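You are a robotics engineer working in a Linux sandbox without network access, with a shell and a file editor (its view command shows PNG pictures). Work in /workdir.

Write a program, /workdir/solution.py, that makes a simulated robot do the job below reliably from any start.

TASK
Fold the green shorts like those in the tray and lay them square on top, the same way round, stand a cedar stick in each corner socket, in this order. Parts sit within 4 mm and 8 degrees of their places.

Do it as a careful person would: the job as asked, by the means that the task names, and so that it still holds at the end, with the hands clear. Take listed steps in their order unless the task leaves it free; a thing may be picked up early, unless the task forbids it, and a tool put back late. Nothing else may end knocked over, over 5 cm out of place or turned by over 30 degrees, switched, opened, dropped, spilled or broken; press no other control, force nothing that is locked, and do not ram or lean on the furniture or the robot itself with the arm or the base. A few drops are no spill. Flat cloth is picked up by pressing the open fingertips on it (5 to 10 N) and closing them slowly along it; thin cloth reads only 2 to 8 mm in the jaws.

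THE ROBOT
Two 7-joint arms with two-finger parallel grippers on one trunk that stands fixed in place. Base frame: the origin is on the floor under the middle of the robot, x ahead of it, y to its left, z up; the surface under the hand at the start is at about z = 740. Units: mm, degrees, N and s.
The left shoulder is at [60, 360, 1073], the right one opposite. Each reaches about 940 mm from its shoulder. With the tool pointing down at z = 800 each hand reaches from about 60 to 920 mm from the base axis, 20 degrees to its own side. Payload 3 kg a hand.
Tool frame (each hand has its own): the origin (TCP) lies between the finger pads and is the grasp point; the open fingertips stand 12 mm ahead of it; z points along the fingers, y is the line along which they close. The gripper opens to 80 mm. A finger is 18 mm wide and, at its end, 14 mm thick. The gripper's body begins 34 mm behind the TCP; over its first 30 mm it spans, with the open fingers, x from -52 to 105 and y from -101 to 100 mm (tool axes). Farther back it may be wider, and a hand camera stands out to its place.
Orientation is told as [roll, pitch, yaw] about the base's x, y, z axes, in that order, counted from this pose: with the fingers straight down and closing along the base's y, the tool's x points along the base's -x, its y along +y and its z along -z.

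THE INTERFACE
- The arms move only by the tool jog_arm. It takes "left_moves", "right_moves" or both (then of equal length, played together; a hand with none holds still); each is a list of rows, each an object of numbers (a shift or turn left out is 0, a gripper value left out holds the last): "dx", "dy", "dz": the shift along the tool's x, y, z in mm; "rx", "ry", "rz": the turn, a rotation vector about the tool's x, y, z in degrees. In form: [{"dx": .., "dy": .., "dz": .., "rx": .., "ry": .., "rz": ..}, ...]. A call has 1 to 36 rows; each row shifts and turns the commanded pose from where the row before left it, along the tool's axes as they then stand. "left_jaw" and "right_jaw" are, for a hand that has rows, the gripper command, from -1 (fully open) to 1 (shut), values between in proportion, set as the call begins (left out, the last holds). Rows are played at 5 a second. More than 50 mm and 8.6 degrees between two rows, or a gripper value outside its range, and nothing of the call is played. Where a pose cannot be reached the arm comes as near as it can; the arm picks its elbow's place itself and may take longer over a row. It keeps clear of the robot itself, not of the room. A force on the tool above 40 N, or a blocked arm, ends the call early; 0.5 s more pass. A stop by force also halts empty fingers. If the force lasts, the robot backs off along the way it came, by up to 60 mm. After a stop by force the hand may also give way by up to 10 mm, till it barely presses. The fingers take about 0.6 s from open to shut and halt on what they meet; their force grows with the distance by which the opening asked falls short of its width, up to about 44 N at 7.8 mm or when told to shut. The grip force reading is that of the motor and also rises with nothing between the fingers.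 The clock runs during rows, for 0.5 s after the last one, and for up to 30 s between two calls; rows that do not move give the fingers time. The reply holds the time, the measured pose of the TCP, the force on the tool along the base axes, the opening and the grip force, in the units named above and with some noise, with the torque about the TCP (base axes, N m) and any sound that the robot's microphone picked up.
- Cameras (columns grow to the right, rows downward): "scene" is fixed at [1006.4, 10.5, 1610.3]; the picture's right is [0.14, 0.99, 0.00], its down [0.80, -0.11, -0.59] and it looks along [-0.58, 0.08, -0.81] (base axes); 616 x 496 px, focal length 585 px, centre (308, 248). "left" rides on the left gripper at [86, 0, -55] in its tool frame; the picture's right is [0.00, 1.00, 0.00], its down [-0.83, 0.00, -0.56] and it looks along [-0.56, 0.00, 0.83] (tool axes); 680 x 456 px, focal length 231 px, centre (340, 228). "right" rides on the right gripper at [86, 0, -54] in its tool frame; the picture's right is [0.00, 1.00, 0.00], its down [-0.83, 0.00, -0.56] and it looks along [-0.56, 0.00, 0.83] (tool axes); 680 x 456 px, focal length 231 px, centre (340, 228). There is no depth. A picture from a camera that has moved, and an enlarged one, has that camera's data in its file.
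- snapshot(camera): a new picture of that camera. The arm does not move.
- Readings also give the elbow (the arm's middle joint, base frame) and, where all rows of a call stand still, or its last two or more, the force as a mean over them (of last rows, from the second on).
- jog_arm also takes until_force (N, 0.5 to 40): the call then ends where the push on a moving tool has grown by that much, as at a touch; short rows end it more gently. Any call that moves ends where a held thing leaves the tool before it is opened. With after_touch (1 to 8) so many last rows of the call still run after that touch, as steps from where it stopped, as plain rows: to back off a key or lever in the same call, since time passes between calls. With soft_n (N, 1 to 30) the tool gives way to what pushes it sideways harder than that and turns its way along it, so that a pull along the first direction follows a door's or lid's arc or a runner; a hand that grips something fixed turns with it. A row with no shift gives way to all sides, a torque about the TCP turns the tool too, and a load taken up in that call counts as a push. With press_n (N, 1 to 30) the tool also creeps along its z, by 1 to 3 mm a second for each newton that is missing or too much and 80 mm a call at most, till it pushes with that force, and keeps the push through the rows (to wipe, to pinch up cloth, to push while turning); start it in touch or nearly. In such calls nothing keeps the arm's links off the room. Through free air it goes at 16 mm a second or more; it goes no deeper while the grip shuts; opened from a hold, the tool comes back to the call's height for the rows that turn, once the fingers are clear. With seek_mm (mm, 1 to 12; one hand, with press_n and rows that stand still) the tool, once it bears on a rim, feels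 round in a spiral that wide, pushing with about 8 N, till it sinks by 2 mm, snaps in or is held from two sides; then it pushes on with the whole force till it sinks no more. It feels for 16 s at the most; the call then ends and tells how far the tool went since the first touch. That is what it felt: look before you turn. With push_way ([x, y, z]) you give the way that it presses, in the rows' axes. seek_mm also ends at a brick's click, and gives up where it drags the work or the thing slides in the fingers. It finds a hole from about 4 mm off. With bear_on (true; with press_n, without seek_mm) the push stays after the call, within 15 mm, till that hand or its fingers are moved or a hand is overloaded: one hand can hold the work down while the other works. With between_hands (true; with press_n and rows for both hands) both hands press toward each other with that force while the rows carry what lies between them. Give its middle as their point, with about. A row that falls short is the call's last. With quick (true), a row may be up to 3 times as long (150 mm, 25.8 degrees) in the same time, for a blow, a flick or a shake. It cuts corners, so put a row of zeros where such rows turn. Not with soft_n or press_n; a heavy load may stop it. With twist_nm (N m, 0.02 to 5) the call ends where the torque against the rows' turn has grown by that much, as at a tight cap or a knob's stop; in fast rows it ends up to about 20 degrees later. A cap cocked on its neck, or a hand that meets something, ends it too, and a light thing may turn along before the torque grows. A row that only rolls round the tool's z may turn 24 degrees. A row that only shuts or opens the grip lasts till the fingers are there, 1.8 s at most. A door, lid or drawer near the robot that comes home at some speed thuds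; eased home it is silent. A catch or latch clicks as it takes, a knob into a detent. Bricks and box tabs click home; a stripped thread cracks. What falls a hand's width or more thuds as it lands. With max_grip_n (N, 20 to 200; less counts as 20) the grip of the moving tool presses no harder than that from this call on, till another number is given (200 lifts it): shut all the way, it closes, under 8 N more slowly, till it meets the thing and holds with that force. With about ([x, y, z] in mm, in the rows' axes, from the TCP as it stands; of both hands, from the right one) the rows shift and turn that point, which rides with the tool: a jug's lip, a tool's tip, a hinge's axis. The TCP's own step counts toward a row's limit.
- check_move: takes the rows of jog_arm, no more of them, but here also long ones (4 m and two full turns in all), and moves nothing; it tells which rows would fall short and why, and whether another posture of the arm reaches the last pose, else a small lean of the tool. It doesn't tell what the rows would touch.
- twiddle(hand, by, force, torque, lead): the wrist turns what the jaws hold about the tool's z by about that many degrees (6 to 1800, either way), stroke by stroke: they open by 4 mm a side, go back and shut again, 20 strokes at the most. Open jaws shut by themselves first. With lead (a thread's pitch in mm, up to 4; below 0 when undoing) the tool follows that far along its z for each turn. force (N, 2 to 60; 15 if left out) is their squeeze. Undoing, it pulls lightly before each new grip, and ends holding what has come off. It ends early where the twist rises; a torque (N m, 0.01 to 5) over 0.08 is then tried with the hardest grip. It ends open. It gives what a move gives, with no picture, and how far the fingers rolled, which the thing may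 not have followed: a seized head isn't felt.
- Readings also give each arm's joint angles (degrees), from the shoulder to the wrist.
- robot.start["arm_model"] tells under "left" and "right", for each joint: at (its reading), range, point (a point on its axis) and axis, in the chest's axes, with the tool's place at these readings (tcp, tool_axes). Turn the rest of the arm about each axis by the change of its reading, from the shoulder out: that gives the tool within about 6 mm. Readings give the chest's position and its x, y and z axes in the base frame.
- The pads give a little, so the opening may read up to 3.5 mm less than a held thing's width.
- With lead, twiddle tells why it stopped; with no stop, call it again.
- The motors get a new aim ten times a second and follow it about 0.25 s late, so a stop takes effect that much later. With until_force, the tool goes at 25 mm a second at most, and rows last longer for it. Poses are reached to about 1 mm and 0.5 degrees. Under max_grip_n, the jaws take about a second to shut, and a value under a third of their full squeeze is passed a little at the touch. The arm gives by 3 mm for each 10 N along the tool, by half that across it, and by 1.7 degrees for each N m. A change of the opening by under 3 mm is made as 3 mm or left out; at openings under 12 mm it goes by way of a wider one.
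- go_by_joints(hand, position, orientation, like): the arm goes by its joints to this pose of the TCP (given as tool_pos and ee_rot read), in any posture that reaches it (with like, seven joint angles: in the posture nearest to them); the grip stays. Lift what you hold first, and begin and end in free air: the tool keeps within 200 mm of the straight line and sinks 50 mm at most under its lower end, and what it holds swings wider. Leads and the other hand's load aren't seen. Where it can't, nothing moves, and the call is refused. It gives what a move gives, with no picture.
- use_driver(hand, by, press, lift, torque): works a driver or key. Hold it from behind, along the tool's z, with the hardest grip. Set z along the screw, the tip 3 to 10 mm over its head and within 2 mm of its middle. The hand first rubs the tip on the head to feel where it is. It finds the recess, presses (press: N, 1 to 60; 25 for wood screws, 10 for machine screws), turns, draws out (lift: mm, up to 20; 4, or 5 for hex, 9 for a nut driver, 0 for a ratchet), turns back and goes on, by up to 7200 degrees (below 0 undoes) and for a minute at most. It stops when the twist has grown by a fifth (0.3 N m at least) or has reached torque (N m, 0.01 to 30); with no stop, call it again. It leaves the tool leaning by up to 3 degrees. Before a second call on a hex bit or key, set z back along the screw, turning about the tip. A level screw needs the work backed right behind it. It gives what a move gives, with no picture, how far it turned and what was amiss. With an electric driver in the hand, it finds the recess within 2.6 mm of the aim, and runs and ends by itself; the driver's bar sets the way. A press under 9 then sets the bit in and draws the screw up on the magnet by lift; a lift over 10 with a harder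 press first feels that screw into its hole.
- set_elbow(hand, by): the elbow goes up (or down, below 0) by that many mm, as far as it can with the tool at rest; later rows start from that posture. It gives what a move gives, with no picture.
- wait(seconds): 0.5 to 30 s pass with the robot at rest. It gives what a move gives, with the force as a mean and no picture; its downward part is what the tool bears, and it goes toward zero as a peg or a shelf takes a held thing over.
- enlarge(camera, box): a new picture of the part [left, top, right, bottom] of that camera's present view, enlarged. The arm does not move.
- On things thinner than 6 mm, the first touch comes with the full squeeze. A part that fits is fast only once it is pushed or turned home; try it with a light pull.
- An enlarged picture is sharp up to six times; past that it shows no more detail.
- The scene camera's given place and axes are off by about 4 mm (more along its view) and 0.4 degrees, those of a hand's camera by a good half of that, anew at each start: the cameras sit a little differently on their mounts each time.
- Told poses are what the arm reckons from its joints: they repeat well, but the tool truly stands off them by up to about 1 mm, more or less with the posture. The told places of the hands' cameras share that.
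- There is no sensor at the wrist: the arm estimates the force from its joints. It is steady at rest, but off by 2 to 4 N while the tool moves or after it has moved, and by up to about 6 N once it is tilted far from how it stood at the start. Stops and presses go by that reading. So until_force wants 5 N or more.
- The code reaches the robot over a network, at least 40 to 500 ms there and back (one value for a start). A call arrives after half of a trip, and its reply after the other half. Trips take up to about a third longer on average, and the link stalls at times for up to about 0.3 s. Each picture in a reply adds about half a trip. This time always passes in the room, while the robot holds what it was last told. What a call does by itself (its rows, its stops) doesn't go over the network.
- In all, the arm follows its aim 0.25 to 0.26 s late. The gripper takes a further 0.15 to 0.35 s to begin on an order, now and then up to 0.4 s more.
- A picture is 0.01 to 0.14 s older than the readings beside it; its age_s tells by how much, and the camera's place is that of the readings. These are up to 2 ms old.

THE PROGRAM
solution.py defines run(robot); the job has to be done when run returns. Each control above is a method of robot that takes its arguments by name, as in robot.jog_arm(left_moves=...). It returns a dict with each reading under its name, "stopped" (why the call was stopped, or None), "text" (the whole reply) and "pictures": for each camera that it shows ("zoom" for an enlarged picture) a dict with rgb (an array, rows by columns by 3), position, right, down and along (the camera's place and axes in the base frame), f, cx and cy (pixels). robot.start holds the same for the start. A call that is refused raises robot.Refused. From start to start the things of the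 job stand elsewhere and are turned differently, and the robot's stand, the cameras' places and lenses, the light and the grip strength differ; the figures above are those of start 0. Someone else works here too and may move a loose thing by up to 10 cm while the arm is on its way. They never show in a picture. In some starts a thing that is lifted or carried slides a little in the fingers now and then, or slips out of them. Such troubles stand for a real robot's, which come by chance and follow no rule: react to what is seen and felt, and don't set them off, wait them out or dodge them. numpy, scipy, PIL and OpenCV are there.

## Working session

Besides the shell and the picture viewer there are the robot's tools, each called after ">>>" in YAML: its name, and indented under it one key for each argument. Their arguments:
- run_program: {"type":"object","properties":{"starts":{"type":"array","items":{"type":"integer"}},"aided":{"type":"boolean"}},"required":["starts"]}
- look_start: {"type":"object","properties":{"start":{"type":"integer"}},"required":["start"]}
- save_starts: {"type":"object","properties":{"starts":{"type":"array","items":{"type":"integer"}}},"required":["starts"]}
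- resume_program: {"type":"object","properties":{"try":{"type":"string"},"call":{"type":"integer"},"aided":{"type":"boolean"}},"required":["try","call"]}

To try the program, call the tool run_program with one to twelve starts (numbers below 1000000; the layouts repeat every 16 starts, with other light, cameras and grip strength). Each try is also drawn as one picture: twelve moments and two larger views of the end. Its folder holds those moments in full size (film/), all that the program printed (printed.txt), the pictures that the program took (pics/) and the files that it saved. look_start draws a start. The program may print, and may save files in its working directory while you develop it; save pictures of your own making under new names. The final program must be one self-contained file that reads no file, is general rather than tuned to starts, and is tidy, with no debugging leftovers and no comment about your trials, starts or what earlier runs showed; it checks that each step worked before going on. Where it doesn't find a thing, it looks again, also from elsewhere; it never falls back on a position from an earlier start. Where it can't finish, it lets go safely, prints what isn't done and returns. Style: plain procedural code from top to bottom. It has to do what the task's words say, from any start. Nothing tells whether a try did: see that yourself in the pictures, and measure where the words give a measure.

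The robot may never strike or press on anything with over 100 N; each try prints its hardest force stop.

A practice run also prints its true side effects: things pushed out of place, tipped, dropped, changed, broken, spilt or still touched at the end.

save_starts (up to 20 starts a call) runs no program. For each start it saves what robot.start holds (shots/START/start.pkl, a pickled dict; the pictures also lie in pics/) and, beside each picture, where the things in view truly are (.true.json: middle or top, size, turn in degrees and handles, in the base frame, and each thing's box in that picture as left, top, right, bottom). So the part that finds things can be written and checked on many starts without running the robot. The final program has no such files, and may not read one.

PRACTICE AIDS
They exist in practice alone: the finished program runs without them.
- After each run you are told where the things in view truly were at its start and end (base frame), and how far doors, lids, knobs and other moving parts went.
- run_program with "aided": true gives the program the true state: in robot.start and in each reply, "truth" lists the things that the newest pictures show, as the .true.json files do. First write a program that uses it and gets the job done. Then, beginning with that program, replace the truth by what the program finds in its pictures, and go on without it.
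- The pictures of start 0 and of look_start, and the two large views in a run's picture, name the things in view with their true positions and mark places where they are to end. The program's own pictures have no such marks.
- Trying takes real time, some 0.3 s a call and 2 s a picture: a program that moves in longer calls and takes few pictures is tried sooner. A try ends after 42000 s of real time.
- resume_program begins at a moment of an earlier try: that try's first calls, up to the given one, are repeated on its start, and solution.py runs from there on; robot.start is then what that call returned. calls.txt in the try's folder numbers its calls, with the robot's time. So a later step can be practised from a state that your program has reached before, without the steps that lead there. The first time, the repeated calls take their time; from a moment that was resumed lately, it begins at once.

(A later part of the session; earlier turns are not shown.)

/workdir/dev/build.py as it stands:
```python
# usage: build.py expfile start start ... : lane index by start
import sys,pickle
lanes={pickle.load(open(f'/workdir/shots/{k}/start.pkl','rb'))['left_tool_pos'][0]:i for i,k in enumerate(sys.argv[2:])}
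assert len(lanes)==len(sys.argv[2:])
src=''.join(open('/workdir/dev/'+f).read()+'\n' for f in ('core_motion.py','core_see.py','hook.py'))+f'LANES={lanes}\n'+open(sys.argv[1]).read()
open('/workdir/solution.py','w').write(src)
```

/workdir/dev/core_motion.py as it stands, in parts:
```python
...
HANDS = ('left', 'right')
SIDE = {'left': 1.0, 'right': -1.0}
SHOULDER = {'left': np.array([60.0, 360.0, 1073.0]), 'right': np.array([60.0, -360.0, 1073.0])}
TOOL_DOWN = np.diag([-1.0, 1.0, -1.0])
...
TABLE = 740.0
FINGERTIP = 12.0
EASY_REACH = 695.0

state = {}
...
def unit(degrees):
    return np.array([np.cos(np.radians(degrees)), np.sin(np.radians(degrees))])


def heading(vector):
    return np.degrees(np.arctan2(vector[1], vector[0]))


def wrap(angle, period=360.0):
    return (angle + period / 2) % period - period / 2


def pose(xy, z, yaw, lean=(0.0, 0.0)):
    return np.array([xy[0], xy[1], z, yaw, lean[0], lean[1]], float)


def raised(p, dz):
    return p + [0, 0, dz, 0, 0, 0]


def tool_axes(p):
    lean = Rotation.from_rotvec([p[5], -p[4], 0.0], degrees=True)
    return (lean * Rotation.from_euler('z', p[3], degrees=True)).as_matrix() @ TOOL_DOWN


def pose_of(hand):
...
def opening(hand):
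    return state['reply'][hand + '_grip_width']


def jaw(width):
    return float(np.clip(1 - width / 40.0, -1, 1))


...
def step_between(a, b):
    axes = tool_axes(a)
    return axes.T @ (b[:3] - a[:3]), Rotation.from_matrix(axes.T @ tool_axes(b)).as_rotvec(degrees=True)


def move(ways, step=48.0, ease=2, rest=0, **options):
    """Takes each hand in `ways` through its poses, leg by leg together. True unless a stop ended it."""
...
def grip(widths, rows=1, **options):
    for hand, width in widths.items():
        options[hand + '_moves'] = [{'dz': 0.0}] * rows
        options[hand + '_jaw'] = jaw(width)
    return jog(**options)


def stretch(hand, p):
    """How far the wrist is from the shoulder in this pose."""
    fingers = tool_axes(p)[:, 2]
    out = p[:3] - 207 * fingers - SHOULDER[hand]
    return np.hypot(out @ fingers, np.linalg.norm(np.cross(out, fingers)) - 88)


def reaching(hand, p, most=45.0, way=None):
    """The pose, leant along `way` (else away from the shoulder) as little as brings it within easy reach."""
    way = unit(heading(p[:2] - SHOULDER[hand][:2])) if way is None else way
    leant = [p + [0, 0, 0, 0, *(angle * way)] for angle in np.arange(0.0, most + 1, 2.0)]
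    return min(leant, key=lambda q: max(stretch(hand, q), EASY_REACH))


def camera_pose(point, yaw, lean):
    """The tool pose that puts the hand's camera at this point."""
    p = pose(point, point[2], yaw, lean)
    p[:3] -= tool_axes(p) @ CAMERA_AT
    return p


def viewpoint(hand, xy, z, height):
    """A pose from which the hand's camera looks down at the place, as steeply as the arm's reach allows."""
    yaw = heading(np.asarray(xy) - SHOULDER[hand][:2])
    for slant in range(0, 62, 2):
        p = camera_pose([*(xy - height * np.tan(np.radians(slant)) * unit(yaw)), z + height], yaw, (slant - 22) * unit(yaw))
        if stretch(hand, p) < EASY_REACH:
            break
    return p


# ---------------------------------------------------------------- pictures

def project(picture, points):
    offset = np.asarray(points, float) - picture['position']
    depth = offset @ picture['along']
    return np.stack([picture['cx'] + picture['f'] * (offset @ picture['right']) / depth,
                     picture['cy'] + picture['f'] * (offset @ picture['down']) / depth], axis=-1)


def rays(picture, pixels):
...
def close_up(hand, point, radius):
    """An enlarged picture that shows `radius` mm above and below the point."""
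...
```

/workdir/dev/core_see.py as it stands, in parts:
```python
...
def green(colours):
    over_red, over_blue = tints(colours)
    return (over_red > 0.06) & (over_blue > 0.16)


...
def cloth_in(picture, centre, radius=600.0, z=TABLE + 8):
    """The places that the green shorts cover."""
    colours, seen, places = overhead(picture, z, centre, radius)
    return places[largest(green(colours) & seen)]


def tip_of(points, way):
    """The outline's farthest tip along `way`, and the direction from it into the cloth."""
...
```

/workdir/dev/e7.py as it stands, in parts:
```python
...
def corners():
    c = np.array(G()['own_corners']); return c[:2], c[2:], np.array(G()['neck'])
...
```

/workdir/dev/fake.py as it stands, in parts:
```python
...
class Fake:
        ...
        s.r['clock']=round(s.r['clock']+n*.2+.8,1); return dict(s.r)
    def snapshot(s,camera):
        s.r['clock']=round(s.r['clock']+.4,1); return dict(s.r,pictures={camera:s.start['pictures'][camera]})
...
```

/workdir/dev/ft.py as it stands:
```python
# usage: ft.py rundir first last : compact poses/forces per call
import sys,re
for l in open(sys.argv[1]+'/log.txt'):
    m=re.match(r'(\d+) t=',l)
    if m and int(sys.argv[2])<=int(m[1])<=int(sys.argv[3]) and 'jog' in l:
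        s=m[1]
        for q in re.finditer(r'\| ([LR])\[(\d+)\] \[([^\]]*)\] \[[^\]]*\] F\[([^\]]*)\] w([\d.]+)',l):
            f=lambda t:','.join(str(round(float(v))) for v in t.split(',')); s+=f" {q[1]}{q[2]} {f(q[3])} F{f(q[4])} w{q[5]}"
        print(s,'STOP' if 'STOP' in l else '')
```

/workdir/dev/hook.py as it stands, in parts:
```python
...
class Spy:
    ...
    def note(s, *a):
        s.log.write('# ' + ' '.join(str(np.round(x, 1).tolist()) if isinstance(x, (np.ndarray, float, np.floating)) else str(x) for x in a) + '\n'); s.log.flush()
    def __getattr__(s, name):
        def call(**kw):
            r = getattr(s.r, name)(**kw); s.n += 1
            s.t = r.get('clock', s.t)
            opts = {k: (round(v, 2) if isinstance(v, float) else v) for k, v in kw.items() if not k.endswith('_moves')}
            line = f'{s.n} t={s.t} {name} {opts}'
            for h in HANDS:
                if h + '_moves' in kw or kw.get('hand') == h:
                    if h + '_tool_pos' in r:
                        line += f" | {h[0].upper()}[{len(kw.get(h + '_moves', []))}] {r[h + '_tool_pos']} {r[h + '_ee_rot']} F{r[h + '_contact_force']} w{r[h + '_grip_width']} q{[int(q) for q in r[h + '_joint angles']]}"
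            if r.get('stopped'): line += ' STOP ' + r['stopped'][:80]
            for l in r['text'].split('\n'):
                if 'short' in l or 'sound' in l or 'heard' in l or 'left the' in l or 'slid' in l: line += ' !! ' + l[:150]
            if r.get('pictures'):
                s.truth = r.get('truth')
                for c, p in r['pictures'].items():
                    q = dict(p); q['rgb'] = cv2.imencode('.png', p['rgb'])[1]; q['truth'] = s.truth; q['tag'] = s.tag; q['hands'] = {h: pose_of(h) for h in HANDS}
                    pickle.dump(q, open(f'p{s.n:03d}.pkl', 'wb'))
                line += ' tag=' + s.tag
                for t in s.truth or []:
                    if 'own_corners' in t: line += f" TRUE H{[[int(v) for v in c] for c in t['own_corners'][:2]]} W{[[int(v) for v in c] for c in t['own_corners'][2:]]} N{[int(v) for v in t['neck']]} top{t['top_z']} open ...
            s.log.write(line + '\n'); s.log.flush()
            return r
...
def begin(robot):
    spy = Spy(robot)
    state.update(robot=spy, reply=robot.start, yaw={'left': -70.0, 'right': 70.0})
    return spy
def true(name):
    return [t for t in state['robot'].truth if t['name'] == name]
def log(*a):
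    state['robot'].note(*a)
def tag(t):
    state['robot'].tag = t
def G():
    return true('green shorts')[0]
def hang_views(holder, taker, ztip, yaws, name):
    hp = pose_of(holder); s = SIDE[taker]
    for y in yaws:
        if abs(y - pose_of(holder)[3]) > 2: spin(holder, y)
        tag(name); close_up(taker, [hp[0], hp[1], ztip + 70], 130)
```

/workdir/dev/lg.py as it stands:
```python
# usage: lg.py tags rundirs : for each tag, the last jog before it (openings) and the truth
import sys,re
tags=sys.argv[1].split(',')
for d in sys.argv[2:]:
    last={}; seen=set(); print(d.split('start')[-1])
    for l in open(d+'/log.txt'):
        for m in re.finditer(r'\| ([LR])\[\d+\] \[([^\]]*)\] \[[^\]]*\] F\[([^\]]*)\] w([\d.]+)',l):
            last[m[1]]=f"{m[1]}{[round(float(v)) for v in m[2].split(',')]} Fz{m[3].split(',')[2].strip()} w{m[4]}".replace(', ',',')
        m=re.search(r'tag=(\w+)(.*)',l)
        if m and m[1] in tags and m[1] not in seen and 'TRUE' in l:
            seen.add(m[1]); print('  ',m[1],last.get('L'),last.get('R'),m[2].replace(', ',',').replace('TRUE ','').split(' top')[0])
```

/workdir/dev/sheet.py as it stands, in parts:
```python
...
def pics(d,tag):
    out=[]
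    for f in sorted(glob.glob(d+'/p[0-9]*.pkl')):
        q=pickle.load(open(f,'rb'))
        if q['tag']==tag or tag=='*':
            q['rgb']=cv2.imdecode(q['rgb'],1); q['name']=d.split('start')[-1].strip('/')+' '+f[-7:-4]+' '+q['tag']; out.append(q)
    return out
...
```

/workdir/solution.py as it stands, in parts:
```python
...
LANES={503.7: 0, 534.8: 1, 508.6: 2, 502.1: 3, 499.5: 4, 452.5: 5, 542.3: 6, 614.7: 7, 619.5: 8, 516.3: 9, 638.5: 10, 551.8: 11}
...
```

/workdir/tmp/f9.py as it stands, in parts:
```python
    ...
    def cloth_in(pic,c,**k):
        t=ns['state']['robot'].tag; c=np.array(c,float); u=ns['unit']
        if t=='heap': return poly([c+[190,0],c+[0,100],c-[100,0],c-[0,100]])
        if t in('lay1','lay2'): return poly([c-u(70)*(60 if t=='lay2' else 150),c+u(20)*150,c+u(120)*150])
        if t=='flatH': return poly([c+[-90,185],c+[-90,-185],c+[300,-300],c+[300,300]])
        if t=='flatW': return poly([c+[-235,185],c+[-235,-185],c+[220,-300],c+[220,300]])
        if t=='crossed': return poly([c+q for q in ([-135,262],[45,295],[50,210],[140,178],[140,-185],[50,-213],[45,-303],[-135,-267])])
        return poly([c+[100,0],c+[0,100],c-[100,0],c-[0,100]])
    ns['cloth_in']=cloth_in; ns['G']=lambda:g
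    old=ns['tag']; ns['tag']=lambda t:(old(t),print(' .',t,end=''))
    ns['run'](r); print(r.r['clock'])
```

```bash
cd /workdir; python dev/sheet.py tmp/a.png 6 320 h1:1,h1:2 runs/013_start{11,2,3,12,8,7}; for s in 11 2 12; do python - runs/013_start$s <<'E'
import sys,re
L=open(sys.argv[1]+'/log.txt').read().split('\n')
for i,l in enumerate(L):
    if 'tag=h1' in l:
        for k in (-3,-1,1): print(re.sub(r' t=[\d.]+ jog_arm \{[^}]*\}','',L[i+k]).replace(', ',',')[:130])
E
done
```

```text
32 | L[14] [534.1,212.8,757.4] [0.1,-0.1,70.1] F[1.5,0.2,3.8] w42.0 q[24,28,-5,135,9,16,80]
34 | L[5] [534.5,212.9,755.8] [-0.1,-0.1,70.1] F[1.2,1.4,7.5] w3.8 q[24,29,-5,135,10,15,80]
36 | L[3] [533.5,212.6,783.2] [-0.1,0.0,70.1] F[1.1,0.1,-1.0] w3.8 q[25,24,-7,136,9,18,80]
55 | L[20] [676.9,63.8,956.3] [6.6,1.1,72.3] F[1.7,0.1,0.3] w41.5 q[163,-51,-120,83,-40,76,118] !! left hand out of reach,approach
57 | L[5] [674.7,64.7,946.4] [6.6,1.1,72.1] F[-0.6,-1.0,2.3] w0.0 q[163,-51,-121,84,-40,75,119]
59 | L[3] [674.4,64.8,975.7] [6.6,1.1,72.1] F[0.2,-0.2,-1.0] w0.0 q[162,-49,-119,83,-39,78,118]
64 | L[20] [675.1,68.4,958.5] [7.0,0.7,72.7] F[-0.2,-0.3,0.8] w41.5 q[163,-49,-121,83,-39,76,118] !! left hand out of reach,approa
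66 | L[5] [674.7,68.8,947.8] [7.0,0.8,72.6] F[0.5,-1.0,2.3] w0.0 q[163,-50,-122,84,-39,75,118]
68 | L[3] [674.5,68.7,977.6] [6.9,0.8,72.6] F[-0.8,-0.6,0.6] w0.0 q[163,-48,-120,83,-38,78,118]
37 | L[14] [624.1,168.0,758.0] [-0.1,0.2,64.4] F[0.5,1.2,1.6] w42.6 q[34,39,-14,114,20,28,69]
39 | L[5] [625.4,167.1,756.0] [-0.5,0.2,64.5] F[1.2,1.8,7.3] w5.4 q[34,40,-14,114,20,27,69]
41 | L[3] [624.6,167.5,783.3] [-0.1,0.0,64.5] F[0.0,1.9,1.3] w5.4 q[35,36,-16,115,18,30,70]
61 | L[21] [804.8,-13.5,763.0] [-14.9,16.7,110.2] F[-0.4,2.7,9.7] w42.2 q[48,78,-40,55,56,38,116]
63 | L[5] [806.3,-13.0,758.1] [-14.7,16.6,110.5] F[-0.8,1.5,6.4] w1.9 q[48,79,-39,54,56,38,117]
65 | L[3] [805.4,-13.0,785.6] [-14.8,16.7,110.3] F[1.2,2.0,0.3] w0.0 q[49,75,-40,58,55,39,116]
70 | L[21] [811.3,-1.3,763.1] [-13.3,15.2,110.9] F[2.0,2.0,7.0] w41.6 q[45,78,-38,53,52,40,118]
72 | L[5] [810.9,-1.5,758.8] [-13.4,15.1,110.8] F[-2.2,1.2,6.4] w1.0 q[45,79,-38,52,52,40,118]
74 | L[3] [811.1,-1.8,785.8] [-13.5,15.1,110.8] F[1.8,3.6,1.0] w1.0 q[47,75,-38,56,51,41,118]
37 | L[15] [660.1,210.0,757.4] [0.0,0.0,74.5] F[-1.2,0.3,-1.2] w42.3 q[30,42,-16,108,21,31,74]
39 | L[5] [661.2,210.2,754.9] [-0.2,-0.2,74.7] F[-1.5,1.9,7.7] w6.6 q[30,43,-16,108,21,31,75]
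41 | L[3] [659.8,210.0,780.9] [0.2,-0.3,74.7] F[-1.0,0.1,-2.7] w2.7 q[31,39,-17,109,19,33,75]
61 | L[21] [847.7,-11.4,891.6] [-15.0,13.1,101.6] F[-1.7,0.6,-1.9] w42.0 q[36,79,-41,28,46,59,119] !! left hand out of reach,appro
63 | L[5] [848.0,-11.1,882.6] [-15.1,13.1,101.6] F[-2.0,-0.6,-1.0] w0.0 q[36,80,-42,28,46,58,119] !! left hand out of reach,approa
65 | L[3] [848.0,-12.0,912.9] [-15.1,13.1,101.6] F[-1.8,0.3,-2.1] w0.0 q[36,78,-43,26,47,62,119]
70 | L[21] [847.4,-7.7,894.8] [-15.0,11.8,99.4] F[-1.2,-0.1,-2.1] w41.7 q[35,80,-42,25,46,61,117] !! left hand out of reach,approa
72 | L[5] [847.3,-8.1,887.4] [-15.1,11.9,99.3] F[-1.0,0.7,-0.8] w0.0 q[35,80,-41,25,45,61,117] !! left hand out of reach,approache
74 | L[3] [847.6,-7.6,918.0] [-15.1,11.9,99.3] F[-1.0,-0.7,-1.6] w0.0 q[35,77,-40,26,43,62,117]
```

View /workdir/tmp/a.png

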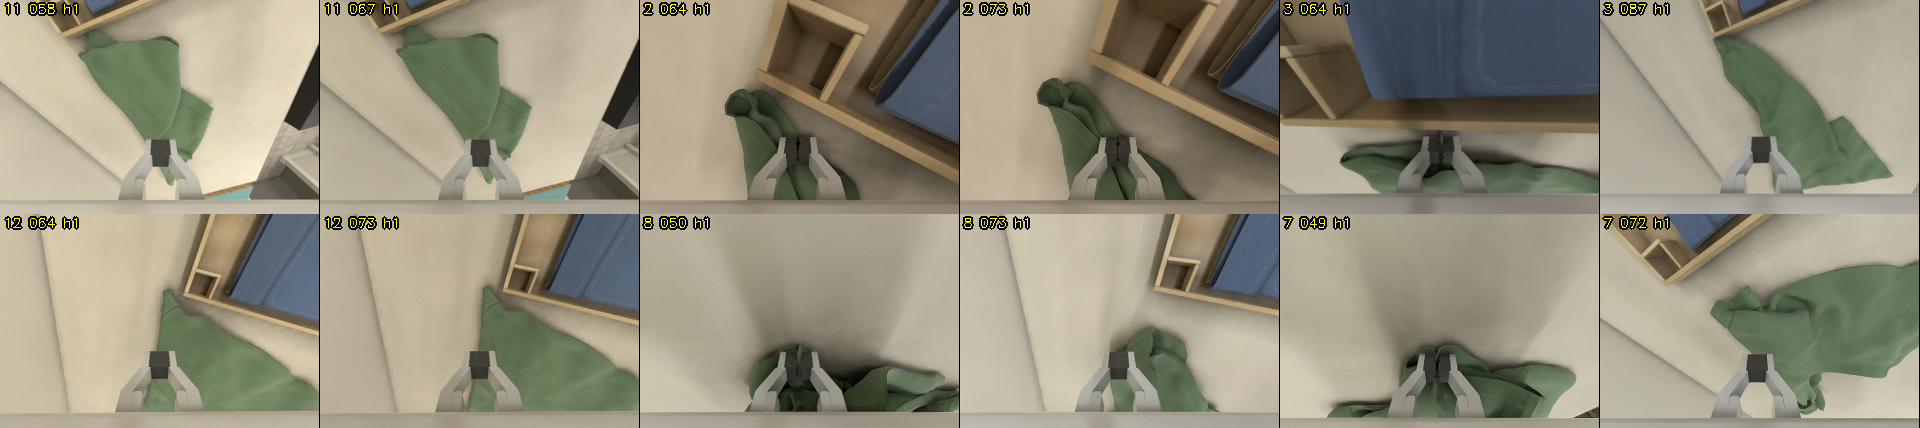

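```bash
cd /workdir
cat > tmp/g2.py <<'E'
import sys; sys.path.insert(0,'/workdir/dev'); from sheet import *
exec(open('/workdir/dev/core_motion.py').read()+open('/workdir/dev/core_see.py').read())
def band(p,P,a,b,z=748):
    s=np.linalg.norm(a-b); u=(a-b)/s; n=np.array([u[1],-u[0]])
    us=np.arange(10,s-10,2.0); vs=np.arange(-50,130,1.0)
    pts=b+us[:,None,None]*u+vs[None,:,None]*n; px=project(p,np.dstack([pts,np.full(pts.shape[:2],z)])).astype(np.float32)
    col=cv2.remap(p['rgb'],px-0.5,None,cv2.INTER_CUBIC); g=green(cv2.GaussianBlur(col,(0,0),1.5)); e=ndimage.median_filter(np.argmax(g,axis=1),9)
    L=np.log(col.astype(np.float32).mean(-1)+4); L=np.take_along_axis(L,np.clip(e[:,None]+np.arange(70),0,len(vs)-1),1)
    L=ndimage.gaussian_filter(L,(4,1.0)); R=np.minimum(np.roll(L,5,1),np.roll(L,-5,1))-L
    r=R[:,29:46].max(1); return r,col
ims=[]
for d in sys.argv[2:]:
    for p in pics(d,sys.argv[1]):
        P=cloth_in(p,(600,250),700)
        if len(P)*4<100000: continue
        a,ia=tip_of(P,unit(152)); b,ib=tip_of(P,unit(208)); s=np.linalg.norm(a-b)
        if s<200: continue
        r,col=band(p,P,a,b); g=[t for t in p['truth'] if 'own_corners' in t][0]; W=np.array(g['own_corners'][2:])[:,:2]
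        print(d[5:8],p['name'],int(s),'err',[int(np.linalg.norm(W-t,axis=1).min()) for t in (a,b)],(np.percentile(r,[15,30,50])*1000).astype(int),[int(np.median(q)*1000) for q in np.array_split(r,4)])
E
python tmp/g2.py flatH runs/012_start* runs/013_start*
```

```text
012 0 055 flatH 343 err [8, 16] [131 146 156] [172, 157, 146, 148]
012 10 035 flatH 367 err [1, 7] [161 180 190] [202, 186, 189, 179]
012 12 055 flatH 355 err [0, 14] [138 150 159] [170, 157, 166, 149]
012 31 040 flatH 336 err [21, 16] [ 90  96 103] [108, 99, 109, 98]
013 0 064 flatH 353 err [1, 27] [117 132 144] [143, 138, 138, 147]
013 10 049 flatH 327 err [7, 24] [155 167 174] [175, 161, 171, 180]
013 2 060 flatH 281 err [9, 17] [ 62 139 177] [187, 97, 203, 172]
013 2 069 flatH 281 err [9, 16] [ 68 138 171] [176, 101, 201, 165]
013 2 078 flatH 287 err [8, 12] [ 54 145 171] [177, 96, 204, 159]
013 3 060 flatH 288 err [72, 205] [-7 -5 -1] [-1, 0, -5, 8]
013 4 059 flatH 319 err [126, 199] [ 7 14 23] [6, 19, 36, 83]
013 8 069 flatH 408 err [93, 6] [1 4 9] [171, 146, 4, 4]
013 8 078 flatH 406 err [92, 6] [ 2  5 12] [175, 143, 6, 2]
```

```bash
cd /workdir; python dev/sheet.py tmp/a.png 3 620 hem,fold,half,end:1,end:2 runs/013_start0; python dev/lg.py flatH,flatW,crossed,half,end runs/013_start0; python dev/ft.py runs/013_start0 66 112
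```

```text
0
   flatH L[654,266,1176] Fz-0.3 w70.2 R[430,-185,1001] Fz0.9 w69.7  H[[674,-53,746],[810,576,750]] W[[507,324,743],[633,-33,750]] N[568,137,742]
   flatW L[665,282,1202] Fz-0.8 w59.8 R[430,-186,999] Fz1.6 w60.0  H[[842,-7,741],[870,450,755]] W[[409,453,746],[424,97,745]] N[414,267,742]
   crossed L[603,-27,1194] Fz-0.6 w40.1 R[400,-480,1000] Fz0.8 w40.1  H[[717,-362,795],[693,215,757]] W[[687,67,741],[757,-249,807]] N[772,-72,778]
   half L[587,-241,841] Fz-0.5 w3.2 R[640,-559,1001] Fz0.8 w36.0  H[[716,-371,792],[704,-352,801]] W[[806,-142,806],[755,-247,808]] N[773,-74,779]
   end L[447,301,1048] Fz1.1 w36.4 R[697,-224,1120] Fz1.1 w36.0  H[[714,-370,793],[686,-391,783]] W[[769,-243,825],[759,-253,800]] N[774,-78,786]
66 L4 524,314,754 F-1,0,8 w56.1 R4 628,-2,756 F-1,-1,6 w55.8 
67 L5 524,314,755 F-1,-2,6 w3.4 R5 629,-1,756 F-1,0,7 w4.9 
70 L3 523,314,782 F1,-3,-1 w3.4 R3 628,-2,782 F-2,2,-1 w4.8 
71 L21 864,368,1225 F-1,-1,0 w3.4 R21 864,43,1225 F0,2,2 w4.8 
72 L22 421,447,763 F0,0,0 w3.4 R22 422,123,764 F0,-1,3 w4.8 
73 L1 421,447,763 F0,0,0 w59.8 R1 422,123,763 F1,0,2 w60.0 
74 L14 665,282,1202 F-1,1,-1 w59.8 R14 430,-186,999 F-1,0,2 w60.0 
76 L15 674,478,757 F0,-1,1 w39.8 R15 646,14,757 F1,-1,2 w40.0 
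77 L4 674,478,755 F-2,-1,8 w39.8 R4 646,14,755 F-2,-2,7 w40.0 
78 L5 675,478,755 F0,-1,8 w4.4 R5 646,14,755 F1,0,7 w2.0 
81 L3 674,479,781 F0,0,-1 w4.2 R3 646,13,781 F0,-2,0 w2.0 
82 L17 715,155,1132 F0,0,0 w4.1 R17 714,-305,1130 F1,0,-1 w2.0 
83 L11 714,187,1131 F0,-4,-2 w4.1 R11 715,-336,1130 F-1,2,0 w2.0 STOP
84 L8 845,182,1085 F-1,-2,-1 w4.1 R8 845,-334,1086 F-1,0,1 w2.0 
86 L18 516,180,778 F0,-1,0 w4.1 R18 516,-332,799 F2,0,2 w2.0 
87 L2 515,174,766 F-1,-1,2 w4.1 R2 516,-333,799 F2,-1,2 w2.0 
88 L1 515,173,766 F-1,-1,1 w40.1 R1 515,-334,799 F1,-2,2 w40.1 
89 L13 603,-27,1194 F0,0,-1 w40.1 R13 400,-480,1000 F0,0,1 w40.1 
91 L12 453,405,962 F-1,0,1 w40.1 
92 R21 686,220,758 F0,-1,4 w43.2 
93 R4 687,221,756 F-2,-3,4 w43.0 
94 R5 687,221,755 F-5,-2,7 w2.4 
96 R3 688,222,783 F-1,-1,2 w2.4 
97 R13 655,83,796 F0,0,0 w2.0 
98 L10 521,182,757 F-1,0,1 w43.2 
99 L4 521,182,755 F-2,0,6 w43.2 
100 L5 522,180,755 F-1,-2,9 w3.4 
102 L3 520,182,781 F0,0,1 w3.2 
103 L20 587,-241,841 F0,1,0 w3.2 R20 695,-358,805 F0,0,3 w2.0 
104 R2 697,-356,798 F0,-1,2 w2.0 
105 R1 697,-357,797 F0,-1,2 w36.0 
106 R8 640,-559,1001 F0,0,1 w36.0 
109 L14 527,-329,804 F2,2,4 w3.2 
110 L1 526,-330,803 F0,0,1 w36.4 
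111 L17 447,301,1048 F0,1,1 w36.4 
112 R16 697,-224,1120 F0,-2,1 w36.0 
```

View /workdir/tmp/a.png

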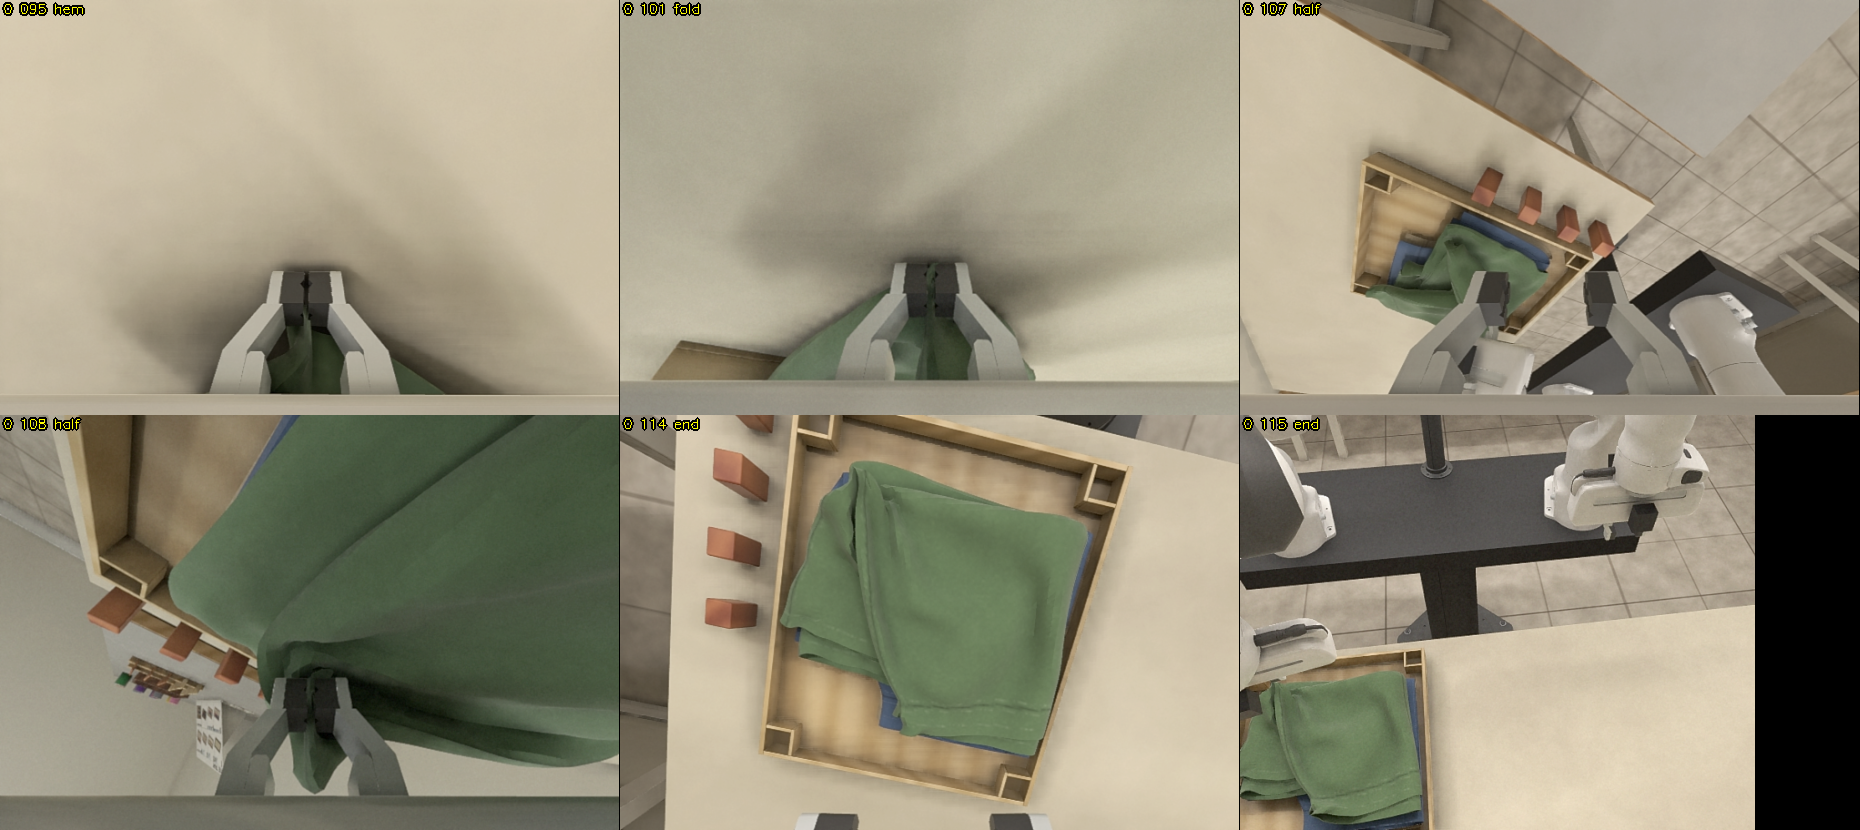

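```bash
cd /workdir; python - <<'E'
s=open('dev/core_motion.py').read()
old=s[s.index('def reaching('):s.index('def camera_pose(')]
new='''def reaching(hand, p, most=45.0, way=None):
    """The pose, leant along `way` (else the line from the shoulder) as little as brings it within easy reach."""
    way = unit(heading(p[:2] - SHOULDER[hand][:2])) if way is None else way
    angles = sorted(np.arange(-most, most + 1, 2.0), key=abs)
    leant = [p + [0, 0, 0, 0, *(angle * way)] for angle in angles]
    return min(leant, key=lambda q: max(stretch(hand, q) - EASY_REACH[1], EASY_REACH[0] - stretch(hand, q), 0.0))


def arrived(hand, p):
    shift, turn = step_between(pose_of(hand), p)
    return np.linalg.norm(shift) < 12 and np.linalg.norm(turn) < 6


def travel(ways, **options):
    """Takes empty hands through free air. An arm caught in a poor posture goes the rest by its joints."""
    move(ways, ease=3, **options)
    for hand, poses in ways.items():
        goal, joints = poses[-1], state['reply'][hand + '_joint angles']
        if arrived(hand, goal) and max(abs(joints[0]), abs(joints[2])) < 105:
            continue
        bearing = heading(goal[:2] - SHOULDER[hand][:2])
        like = [-SIDE[hand] * bearing, 15.0, 0.0, 120.0, 0.0, 50.0, SIDE[hand] * (goal[3] - bearing)]
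        orientation = Rotation.from_matrix(tool_axes(goal) @ TOOL_DOWN).as_euler('xyz', degrees=True)
        try:
            state['reply'] = state['robot'].go_by_joints(hand=hand, position=goal[:3].tolist(), orientation=orientation.tolist(),
                                                         like=[float(angle) for angle in like])
            state['yaw'][hand] = goal[3]
        except state['robot'].Refused:
            return False
    return all(arrived(hand, poses[-1]) for hand, poses in ways.items())


'''
s=s.replace(old,new).replace('EASY_REACH = 695.0','EASY_REACH = (285.0, 695.0)').replace('stretch(hand, p) < EASY_REACH:','stretch(hand, p) < EASY_REACH[1]:')
open('dev/core_motion.py','w').write(s)
s=open('dev/core_see.py').read()
s=s.rstrip()+'''


def band_between(picture, left, right, z=TABLE + 8):
    """Whether the waistband's seam runs along the cloth's near edge between these two corners."""
    width = np.linalg.norm(left - right)
    across = (left - right) / width
    places = right + np.arange(10, width - 10, 2.0)[:, None, None] * across + np.arange(-50.0, 130.0)[:, None] * [across[1], -across[0]]
    pixels = project(picture, np.dstack([places, np.full(places.shape[:2], z)])).astype(np.float32)
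    colours = cv2.remap(picture['rgb'], pixels - 0.5, None, cv2.INTER_CUBIC)
    edge = ndimage.median_filter(np.argmax(green(cv2.GaussianBlur(colours, (0, 0), 1.5)), axis=1), 9)
    inward = np.minimum(edge[:, None] + np.arange(70), colours.shape[1] - 1)
    light = ndimage.gaussian_filter(np.take_along_axis(np.log(colours.mean(axis=-1) + 4), inward, 1), (4, 1))
    groove = np.minimum(light[:, 24:41], light[:, 34:51]) - light[:, 29:46]
    return np.percentile(groove.max(axis=1), 35) > 0.045
'''
open('dev/core_see.py','w').write(s)
s=open('dev/hook.py').read()
s=s.replace("            r = getattr(s.r, name)(**kw); s.n += 1\n","            try: r = getattr(s.r, name)(**kw)\n            except s.Refused as e:\n                s.note('REFUSED', name, str(e)[:200]); raise\n            s.n += 1\n").replace("if not k.endswith('_moves')}","if not k.endswith('_moves') and not isinstance(v, list)}")
s=s[:s.index('def hang_views')]
open('dev/hook.py','w').write(s)
s=open('dev/fake.py').read()
s=s.replace("    def snapshot(","""    def go_by_joints(s,hand,position,orientation,like):
        print('   BYJOINTS',hand,np.round(position),s.q[hand].round())
        s.q[hand],e,a=kin.ik(hand,np.array(position),Rot.from_euler('xyz',orientation,degrees=True).as_matrix()@np.diag([-1.,1,-1]),like)
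        s.r[hand+'_tool_pos']=position; s.r[hand+'_ee_rot']=orientation; s.r[hand+'_joint angles']=s.q[hand].tolist(); return dict(s.r)
    def snapshot(""")
open('dev/fake.py','w').write(s)
E
cat > dev/e11.py <<'E'
class Failed(Exception): pass
def both(*pairs, **kw):
    return move({h: [p[h] for p in pairs] for h in pairs[0]}, **kw)
def need(ok, what):
    if not ok: raise Failed(what)
def holding(*hands):
    return all(1 < opening(h) < 25 for h in hands)
def pinch(ps, width, name):
    need(travel({h: [raised(p, 90)] for h, p in ps.items()}, **{h + '_jaw': jaw(width) for h in ps}), name + ' approach')
    need(move({h: [p] for h, p in ps.items()}, ease=3), name + ' down')
    grip({h: width for h in ps}, rows=4, press_n=7)
    grip({h: 0 for h in ps}, rows=5, press_n=7, max_grip_n=100)
    tag(name); [snapshot(h) for h in ps]
    move({h: [raised(pose_of(h), 30)] for h in ps}, step=25)
    need(holding(*ps), name + ' missed')
def clear(hand):
    p = pose_of(hand); return reaching(hand, raised(p, max(0, 880 - p[2])), 30)
def view(hand, xy, name, height=420, others={}):
    travel({hand: [clear(hand), viewpoint(hand, np.array(xy), TABLE, height)], **others})
    tag(name); return snapshot(hand)
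def top(hand, xy, name, height=420, others={}):
    P = cloth_in(view(hand, xy, name, height, others), xy); need(len(P) > 300, name + ' unseen'); return P
def easy_yaw(hand, xy, yaw):
    middle = heading(xy - SHOULDER[hand][:2]) - SIDE[hand] * 5
    return middle + wrap(yaw - middle, 180)
def at_tip(hand, points, way, depth=22):
    tip, inward = tip_of(points, way)
    return reaching(hand, pose(tip + depth * inward, 757, easy_yaw(hand, tip, heading(inward))), 24)
def along(start, way, marks, yaw):
    return [reaching('left', pose(start + way * a, TABLE + h, yaw), 50) for a, h in marks]
def pair(x, y, half, z, yaw, most=80, lean=0):
    return {h: reaching(h, pose((x, y + SIDE[h] * half), z, yaw[h], (lean, 0)), most) for h in HANDS}
def span():
    return np.linalg.norm(pose_of('left')[:3] - pose_of('right')[:3])
def tighten(most, force):
    more = (most - span()) / 2
    move({h: [pose_of(h) + [0, SIDE[h] * more, 0, 0, 0, 0]] for h in HANDS}, step=5, ease=1, until_force=force)
    need(holding(*HANDS), 'lost in stretch'); log('span', span()); return span()
def run(robot):
    spy = begin(robot)
    try: work(robot, LANES[robot.start['left_tool_pos'][0]])
    except Failed as e: print('FAILED', e); tag('failed'); snapshot('scene')
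def work(robot, lane):
    T0 = np.array(true('storage tray')[0]['centre'][:2]); B = np.array(true('folded blue shorts')[0]['centre'][:2]); xe = T0[0] - 320
    T = np.array([650, -235.0]); B = B + T - T0
    sticks = {tuple(t['centre']): t for t in true('cedar stick')}.values(); spots = [(max(xe + 60, 420) + 70 * i, min(T0[1], T[1]) - 222) for i in (3, 2, 1, 0)]
    xy = np.array(G()['centre'][:2])
    travel({'left': [pose((470, 540), 1020, 0)]})
    for t in sorted(sticks, key=lambda t: t['centre'][1]):
        c = np.array(t['centre'])
        if (c[1] - T[1] > 120 and c[0] > 330) or T[0] < T0[0]:
            p = pose(c, 787, wrap(t['yaw'], 90)); move({'right': [raised(p, 70), p]}, right_jaw=jaw(55)); grip({'right': 0})
            q = pose(spots.pop(0), 787.5, 0); h = 7 if T[0] < T0[0] else 75
            move({'right': [raised(p, h), *[pose((xe + 60, y), 787 + h, 0) for y in (c[1], q[1]) if h < 20], raised(q, h), q]}, ease=3); grip({'right': 48}); move({'right': [raised(pose_of('right'), 70)]})
    ps = {h: pose(T0 + [-197.5, 20 + 95 * SIDE[h]], 774, -90 * SIDE[h]) for h in HANDS}
    move({h: [raised(p, 80), p] for h, p in ps.items()}, left_jaw=jaw(36), right_jaw=jaw(36)); grip({'left': 0, 'right': 0})
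    move({h: [p + [*(T - T0), 0, 0, 0, 0]] for h, p in ps.items()}, step=20, ease=3); grip({'left': 36, 'right': 36})
    move({h: [raised(pose_of(h), 120)] for h in HANDS})
    rest = pose((480, -300), 1000, 60); park = lambda: {'right': [clear('right'), rest]}
    S = np.array([max(xe + 125, 490), 75]); yc = 285; x0 = max(xe + 60, 440); x1 = min(x0 + 390, 825); out = {'left': -90, 'right': 90}
    def two_corners(xy, turn):
        P = top('left', xy, 'heap', 480, park()); xy = P.mean(axis=0)
        tail = P[np.argmax(np.linalg.norm(P - xy, axis=1))]; at = xy + [0.55, 0.4][lane % 2] * (tail - xy)
        p = reaching('left', pose(at, 772, easy_yaw('left', at, heading(tail - xy))), 20)
        need(travel({'left': [raised(p, 100)]}, left_jaw=jaw(60)), 'heap approach'); move({'left': [p]}); grip({'left': 0}); move({'left': [raised(p, 40)]})
        if not holding('left'): pinch({'left': raised(p, -13)}, 60, 'heap2')
        way = unit(78); path = along(S, way, [(0, 650), (50, 560), (540, 120), (620, 80)], 0)
        need(move({'left': [reaching('left', pose(xy, 1180, 0)), path[0]]}, ease=4, rest=2) and move({'left': path[1:]}, step=40, ease=3), 'lay1'); grip({'left': 60})
        P = top('left', S + way * 280, 'lay1', 450)
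        p = at_tip('left', P, -way, 22); pinch({'left': p}, 60, 'h1')
        way = unit(65); path = along(S, way, [(0, 705), (35, 645), (130, 615), (380, 435)], [-20, -110][(lane // 2 + turn) % 2])
        need(move({'left': [reaching('left', pose(p[:2] + way * 100, 1050, p[3])), reaching('left', pose(p[:2] + way * 100, 1400, path[0][3]), 50), path[0]]}, ease=5, rest=2) and move({'left': path[1:]}, step=40, ease=3), 'lay2')
        P = top('right', S + way * 100, 'lay2', 330)
        pinch({'right': at_tip('right', P, -way, 20)}, 56, 'h2')
    def lay_by_hems():
        half = min(span(), 530) / 2 - 5
        hems = lambda x, z: pair(x, yc, half, z, out)
        need(both({h: raised(pose_of(h), 150 if pose_of(h)[2] < 900 else 20) for h in HANDS}, hems(x0 + 40, 1290), ease=4, rest=1), 'lift')
        half = min(tighten(700, 7) * 0.87, 545) / 2
        need(both(hems(x0 - 15, 1235), ease=3, rest=3), 'lower')
        need(both(hems(x0 + 25, 1160), hems(x0 + 110, 1120), hems(x1, 1200 - (x1 - x0)), step=35, ease=3), 'layH')
        grip({'left': 70, 'right': 70})
    def spread(xy, turn):
        two_corners(xy, turn)
        for again in range(3):
            lay_by_hems()
            picture = view('left', (x0 + 130, yc), 'flatH', 520, park()); P = cloth_in(picture, (x0 + 130, yc)); need(len(P) * 4 > 85000, 'bunched')
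            a, b = tip_of(P, unit(152))[0], tip_of(P, unit(208))[0]; log('waist', np.linalg.norm(a - b), len(P) * 4)
            if 230 < np.linalg.norm(a - b) < 410 and band_between(picture, a, b): return P
            need(again < 2, 'no waist')
            apex = tip_of(P, unit(180))[0]; near = 'right' if apex[1] < yc + 30 else 'left'; print('regrip', near)
            pinch({h: at_tip(h, P, unit(180) if h == near else unit(75 * SIDE[h]), 20) for h in HANDS}, 56, 'regrip')
    for turn in range(2):
        try: P = spread(xy, turn); break
        except Failed as e:
            print('retry', e); xy = np.array([x0 + 130, yc])
            hs = [h for h in HANDS if holding(h)]
            if len(hs) == 2: grip({'right': 60}); hs = ['left']
            if 'right' not in hs: travel(park())
            else: travel({'left': [clear('left'), pose((520, 600), 1000, 0)]})
            for h in hs: move({h: [reaching(h, pose((x0 + 130, 200), z, pose_of(h)[3])) for z in (1250, 860)]}, ease=3); grip({h: 60})
    else: raise Failed('spread')
    ps = {h: at_tip(h, P, unit(180 - 28 * SIDE[h]), 19) for h in HANDS}
    for h in HANDS: ps[h][3] = -45 * SIDE[h]
    pinch(ps, 54, 'waist'); half = span() / 2 - 4
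    xb = 420; diag = {'left': -45, 'right': 45}
    waist = lambda x, z, y=yc, most=80, lean=15: pair(x, y, half, z, diag, most, lean)
    need(both(waist(x0 + 170, 1100, yc - 40), waist(xb + 330, 1270, yc - 70), ease=4), 'hangW')
    if half < 155: half = tighten(370, 7) / 2 - 7
    need(both(waist(xb + 445, 1225, yc - 80), ease=4, rest=3), 'hangW')
    need(both(waist(xb + 415, 1150, yc - 70), waist(xb + 340, 1105, yc - 50), waist(xb + 60, 830, yc, 10, 10), waist(xb, 764, yc, 0, 4), step=35, ease=3), 'layW')
    held = {h: pose_of(h)[:2] for h in HANDS}
    grip({'left': 60, 'right': 60})
    P = top('left', (xb + 220, yc), 'flatW', 540, park()); log('area', len(P) * 4); need(len(P) * 4 > 165000, 'not flat')
    ps = {}; keep = lane % 4 != 3; yaws = {'left': 88, 'right': 90}
    for h in HANDS:
        ring = P[(np.abs(np.linalg.norm(P - held[h], axis=1) - 265) < 2) & (P[:, 0] > held[h][0])]
        edge = ring[np.argmax(SIDE[h] * ring[:, 1])]
        ps[h] = reaching(h, pose(edge - [0, 15 * SIDE[h]], 757, yaws[h]), 16)
    pinch(ps, 40, 'seams')
    xf = B[0] - 133; yp = B[1] + 157; half = span() / 2 - 3
    def seams(x, z, most=60, y=yp, drop=30):
        q = pair(x, y, half, z, yaws, most, 10); q['left'][2] -= drop; return q
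    need(both({h: raised(p, 170) for h, p in ps.items()}, seams(ps['left'][0], 1070, y=yc - 40, drop=0), seams(xf + 200, 1130, drop=0), ease=4, rest=1), 'hangS')
    half = tighten(570, 7) / 2 - 3; far = [375, 340][lane // 4 % 2]
    need(both(seams(xf + far, 1095), ease=3, rest=3), 'outS')
    need(both(seams(xf + far - 40, 1055), seams(xf + far - 120, 1020), seams(xf + 150, 935, 10), seams(xf + 55, 848, 0), seams(xf, 799, 0), step=30, ease=3), 'layS')
    hold = pose_of('left') + [0, -7, 0, 0, 0, 0]; hold[4:] = 0, -42
    move({'left': [hold]}); grip({'right': 40}); SR = pose_of('right')[:2]
    if not keep: grip({'left': 40}); travel({'left': [clear('left'), pose((xf - 40, yp + 480), 960, 60)]})
    picture = view('right', (xf + 130, yp + 20), 'crossed', 480)
    low, high = cloth_in(picture, (xf + 130, yp)), cloth_in(picture, (xf + 130, yp), z=785)
    HL, HR = tip_of(low, unit(55))[0], tip_of(high, unit(-60))[0]; log('corners', HL - B, HR - B)
    need(np.linalg.norm(HL - hold[:2] - [180, 50]) < 70, 'hem astray')
    move({'right': [pose((xf + 180, yp + 60), 960, 190)]})
    pinch({'right': reaching('right', pose(HL + 17 * unit(225), 757, 200), 26)}, 42, 'hem')
    sl = hold[:2]; hr = HR + 15 * unit(135); C = (sl + SR) / 2
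    need(move({'right': [pose(sl + 172 * unit(-36), 795, 144, (6, 8))]}, step=30, ease=3), 'lead')
    if not keep: pinch({'left': pose(sl + [8, 0], 757, 88, (0, -20))}, 44, 'fold')
    up, out_x, early = [(1, 1, 0), (0.75, 1, 0), (1, 1, 1)][lane % 3]
    def flip(s, d, dz, yaw):
        s = np.array(s, float); s[0] *= out_x; s[2] *= up; a = C + s[:2]; yaw = yaw if early else 88
        return {'left': pose(a, 790 + s[2], yaw, 10 * unit(d) + [0, -25]), 'right': pose(a + 165 * unit(d), 790 + s[2] + dz, d + 180, -8 * unit(d) + [0, 5])}
    last = flip((75, -175, 70), -45, 0, -30); last['right'][:3] = [*hr, 806]; d = last['left'][:3] - last['right'][:3]; last['left'][:3] = last['right'][:3] + d * 168 / np.linalg.norm(d)
    for q in (last, ): q['left'][3] = min(q['left'][3], 50)
    ways = [flip((25, 205, 60), -42, 10, 80), flip((75, 125, 150), -50, 0, 50), flip((100, 20, 185), -55, -15, 20), flip((95, -90, 160), -54, -40, -10), last]
    for q in ways: q['left'][3] = min(q['left'][3], heading(q['left'][:2] - SHOULDER['left'][:2]) + 105)
    need(both(*ways, step=30, ease=3), 'flip')
    move({'right': [raised(last['right'], -9)]}); grip({'right': 36})
    move({'right': [raised(pose_of('right'), 90), pose((640, -580), 1000, 120)]})
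    tag('half'); snapshot('right')
    over = [0, 8][lane // 2 % 2]
    need(move({'left': [pose(SR + [55, 45], 860, -45, (10, -15)), pose(SR + [25, -over], 825, -85, (12, -12)), pose(SR + [0, -over], 803, -90, (12, -12))]}, step=20, ease=3), 'close')
    grip({'left': 36})
    travel({'left': [raised(pose_of('left'), 100), pose((480, 300), 1020, 0)]})
    view('right', B, 'end', 460); close_up('right', [*B, 790], 230)
    def report():
        H = np.array(G()['own_corners']); print('rel', (H - [*B, 778]).astype(int).tolist(), (np.array(G()['neck']) - [*B, 778]).astype(int).tolist(), G()['top_z'])
    report()
    z = [803, 797, 809][lane // 4]
    for x, y in [(-105, -150), (-40, -140), (30, -110), (105, -70)]:
        a, b = pose(B + [x, y + 130], z, 90), pose(B + [x, y], z, 90)
        move({'right': [raised(a, 60), a, b, raised(b, 60)]}, step=30, right_jaw=jaw(20))
    view('right', B, 'smooth', 460); close_up('right', [*B, 790], 230); report()
E
python dev/build.py dev/e11.py 9 10 11 15 4 0 2 3 6 12 8 7
python - <<'E'
s=open('/workdir/tmp/f9.py').read()
s=s.replace("ns['G']=lambda:g","ns['G']=lambda:g; cnt=[0]\n    def band(*a):\n        cnt[0]+=1; return cnt[0]>1\n    ns['band_between']=band").replace("c+[-90,-185],c+[300,-300],c+[300,300]","c+[-100,-185],c+[250,-280],c+[250,280]").replace("([-135,262],[45,295],[50,210],[140,178],[140,-185],[50,-213],[45,-303],[-135,-267])","([-135,242],[45,275],[50,190],[140,158],[140,-205],[50,-233],[45,-323],[-135,-287])")
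s=s.replace("    old=ns['tag'];","    ot=ns['tighten']; ns['tighten']=lambda m,f:ot({700:640,570:524,370:335}[m],f)\n    old=ns['tag'];")
open('/workdir/tmp/f9.py','w').write(s)
E
python tmp/f9.py 9 11 15 12 | cut -c1-170
```

```text
start 9
 . heap . lay1 . h1   BYJOINTS right [542. 176. 999.] [-108.  -55.  133.   56.   34.   93.  -14.]
 . lay2 . h2 . flatHregrip right
 . regrip . flatH . waist . flatW . seams . crossed   CLOSE (-12, 3) 4 [518.0, 176.0, 769.0] [679.5, 186.3, 757.0]
   CLOSE (-12, 0) 4 [518.0, 176.0, 769.0] [679.5, 186.3, 757.0]
   CLOSE (-12, 0) 5 [518.0, 176.0, 769.0] [679.5, 186.3, 757.0]
 . hem   CLOSE (-11, 0) 3 [518.0, 176.0, 769.0] [679.5, 186.3, 787.0]
   CLOSE (1, 0) 10 [518.0, 176.0, 769.0] [657.2, 74.9, 795.0]
 . half . endrel [[-148, 449, -37], [-163, 589, -37], [-188, 558, -5], [-170, 521, -28]] [-166, 628, -27] 818.0
 . smoothrel [[-148, 449, -37], [-163, 589, -37], [-188, 558, -5], [-170, 521, -28]] [-166, 628, -27] 818.0
246.0
start 11
 . heap . lay1 . h1 . lay2 . h2   BYJOINTS right [ 480. -300. 1000.] [-113.   29.  122.  146.  -30.   55.  -29.]
 . flatHregrip right
 . regrip . flatH . waist . flatW . seams . crossed   CLOSE (-12, 3) 4 [518.0, 176.0, 769.0] [679.5, 186.3, 757.0]
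   CLOSE (-12, 0) 4 [518.0, 176.0, 769.0] [679.5, 186.3, 757.0]
   CLOSE (-12, 0) 5 [518.0, 176.0, 769.0] [679.5, 186.3, 757.0]
 . hem   CLOSE (-11, 0) 3 [518.0, 176.0, 769.0] [679.5, 186.3, 787.0]
   CLOSE (1, 0) 10 [518.0, 176.0, 769.0] [657.2, 74.9, 795.0]
 . half   BYJOINTS left [ 480.  300. 1020.] [ 130.   31. -124.  144.   30.   58.  -15.]
 . endrel [[-40, 550, -37], [-86, 683, -37], [-104, 647, -5], [-78, 615, -28]] [-98, 720, -27] 818.0
 . smoothrel [[-40, 550, -37], [-86, 683, -37], [-104, 647, -5], [-78, 615, -28]] [-98, 720, -27] 818.0
254.0
start 15
 . heap . lay1 . h1 . lay2 . h2 . flatHregrip right
   BYJOINTS right [490. 174. 847.] [-90. -53. 132.  92.  46.  56.  28.]
 . regrip . flatH . waist . flatW . seams . crossed . hem . fold . half . endrel [[-96, 444, -37], [-71, 583, -37], [-103, 560, -5], [-96, 520, -28]] [-63, 621, -27] 818.
 . smoothrel [[-96, 444, -37], [-71, 583, -37], [-103, 560, -5], [-96, 520, -28]] [-63, 621, -27] 818.0
290.4
start 12
 . heap . lay1 . h1 . lay2 . h2   BYJOINTS right [ 480. -300. 1000.] [-111.   30.  121.  146.  -32.   55.  -28.]
 . flatHregrip right
 . regrip . flatH . waist . flatW . seams . crossed   CLOSE (-12, 3) 4 [518.0, 176.0, 769.0] [679.5, 186.3, 757.0]
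   CLOSE (-12, 0) 4 [518.0, 176.0, 769.0] [679.5, 186.3, 757.0]
   CLOSE (-12, 0) 5 [518.0, 176.0, 769.0] [679.5, 186.3, 757.0]
 . hem   CLOSE (-11, 0) 3 [518.0, 176.0, 769.0] [679.5, 186.3, 787.0]
   CLOSE (1, 0) 10 [518.0, 176.0, 769.0] [657.2, 74.9, 795.0]
 . half . endrel [[48, 463, -37], [73, 602, -37], [41, 579, -5], [48, 539, -28]] [81, 640, -27] 818.0
 . smoothrel [[48, 463, -37], [73, 602, -37], [41, 579, -5], [48, 539, -28]] [81, 640, -27] 818.0
285.8
```

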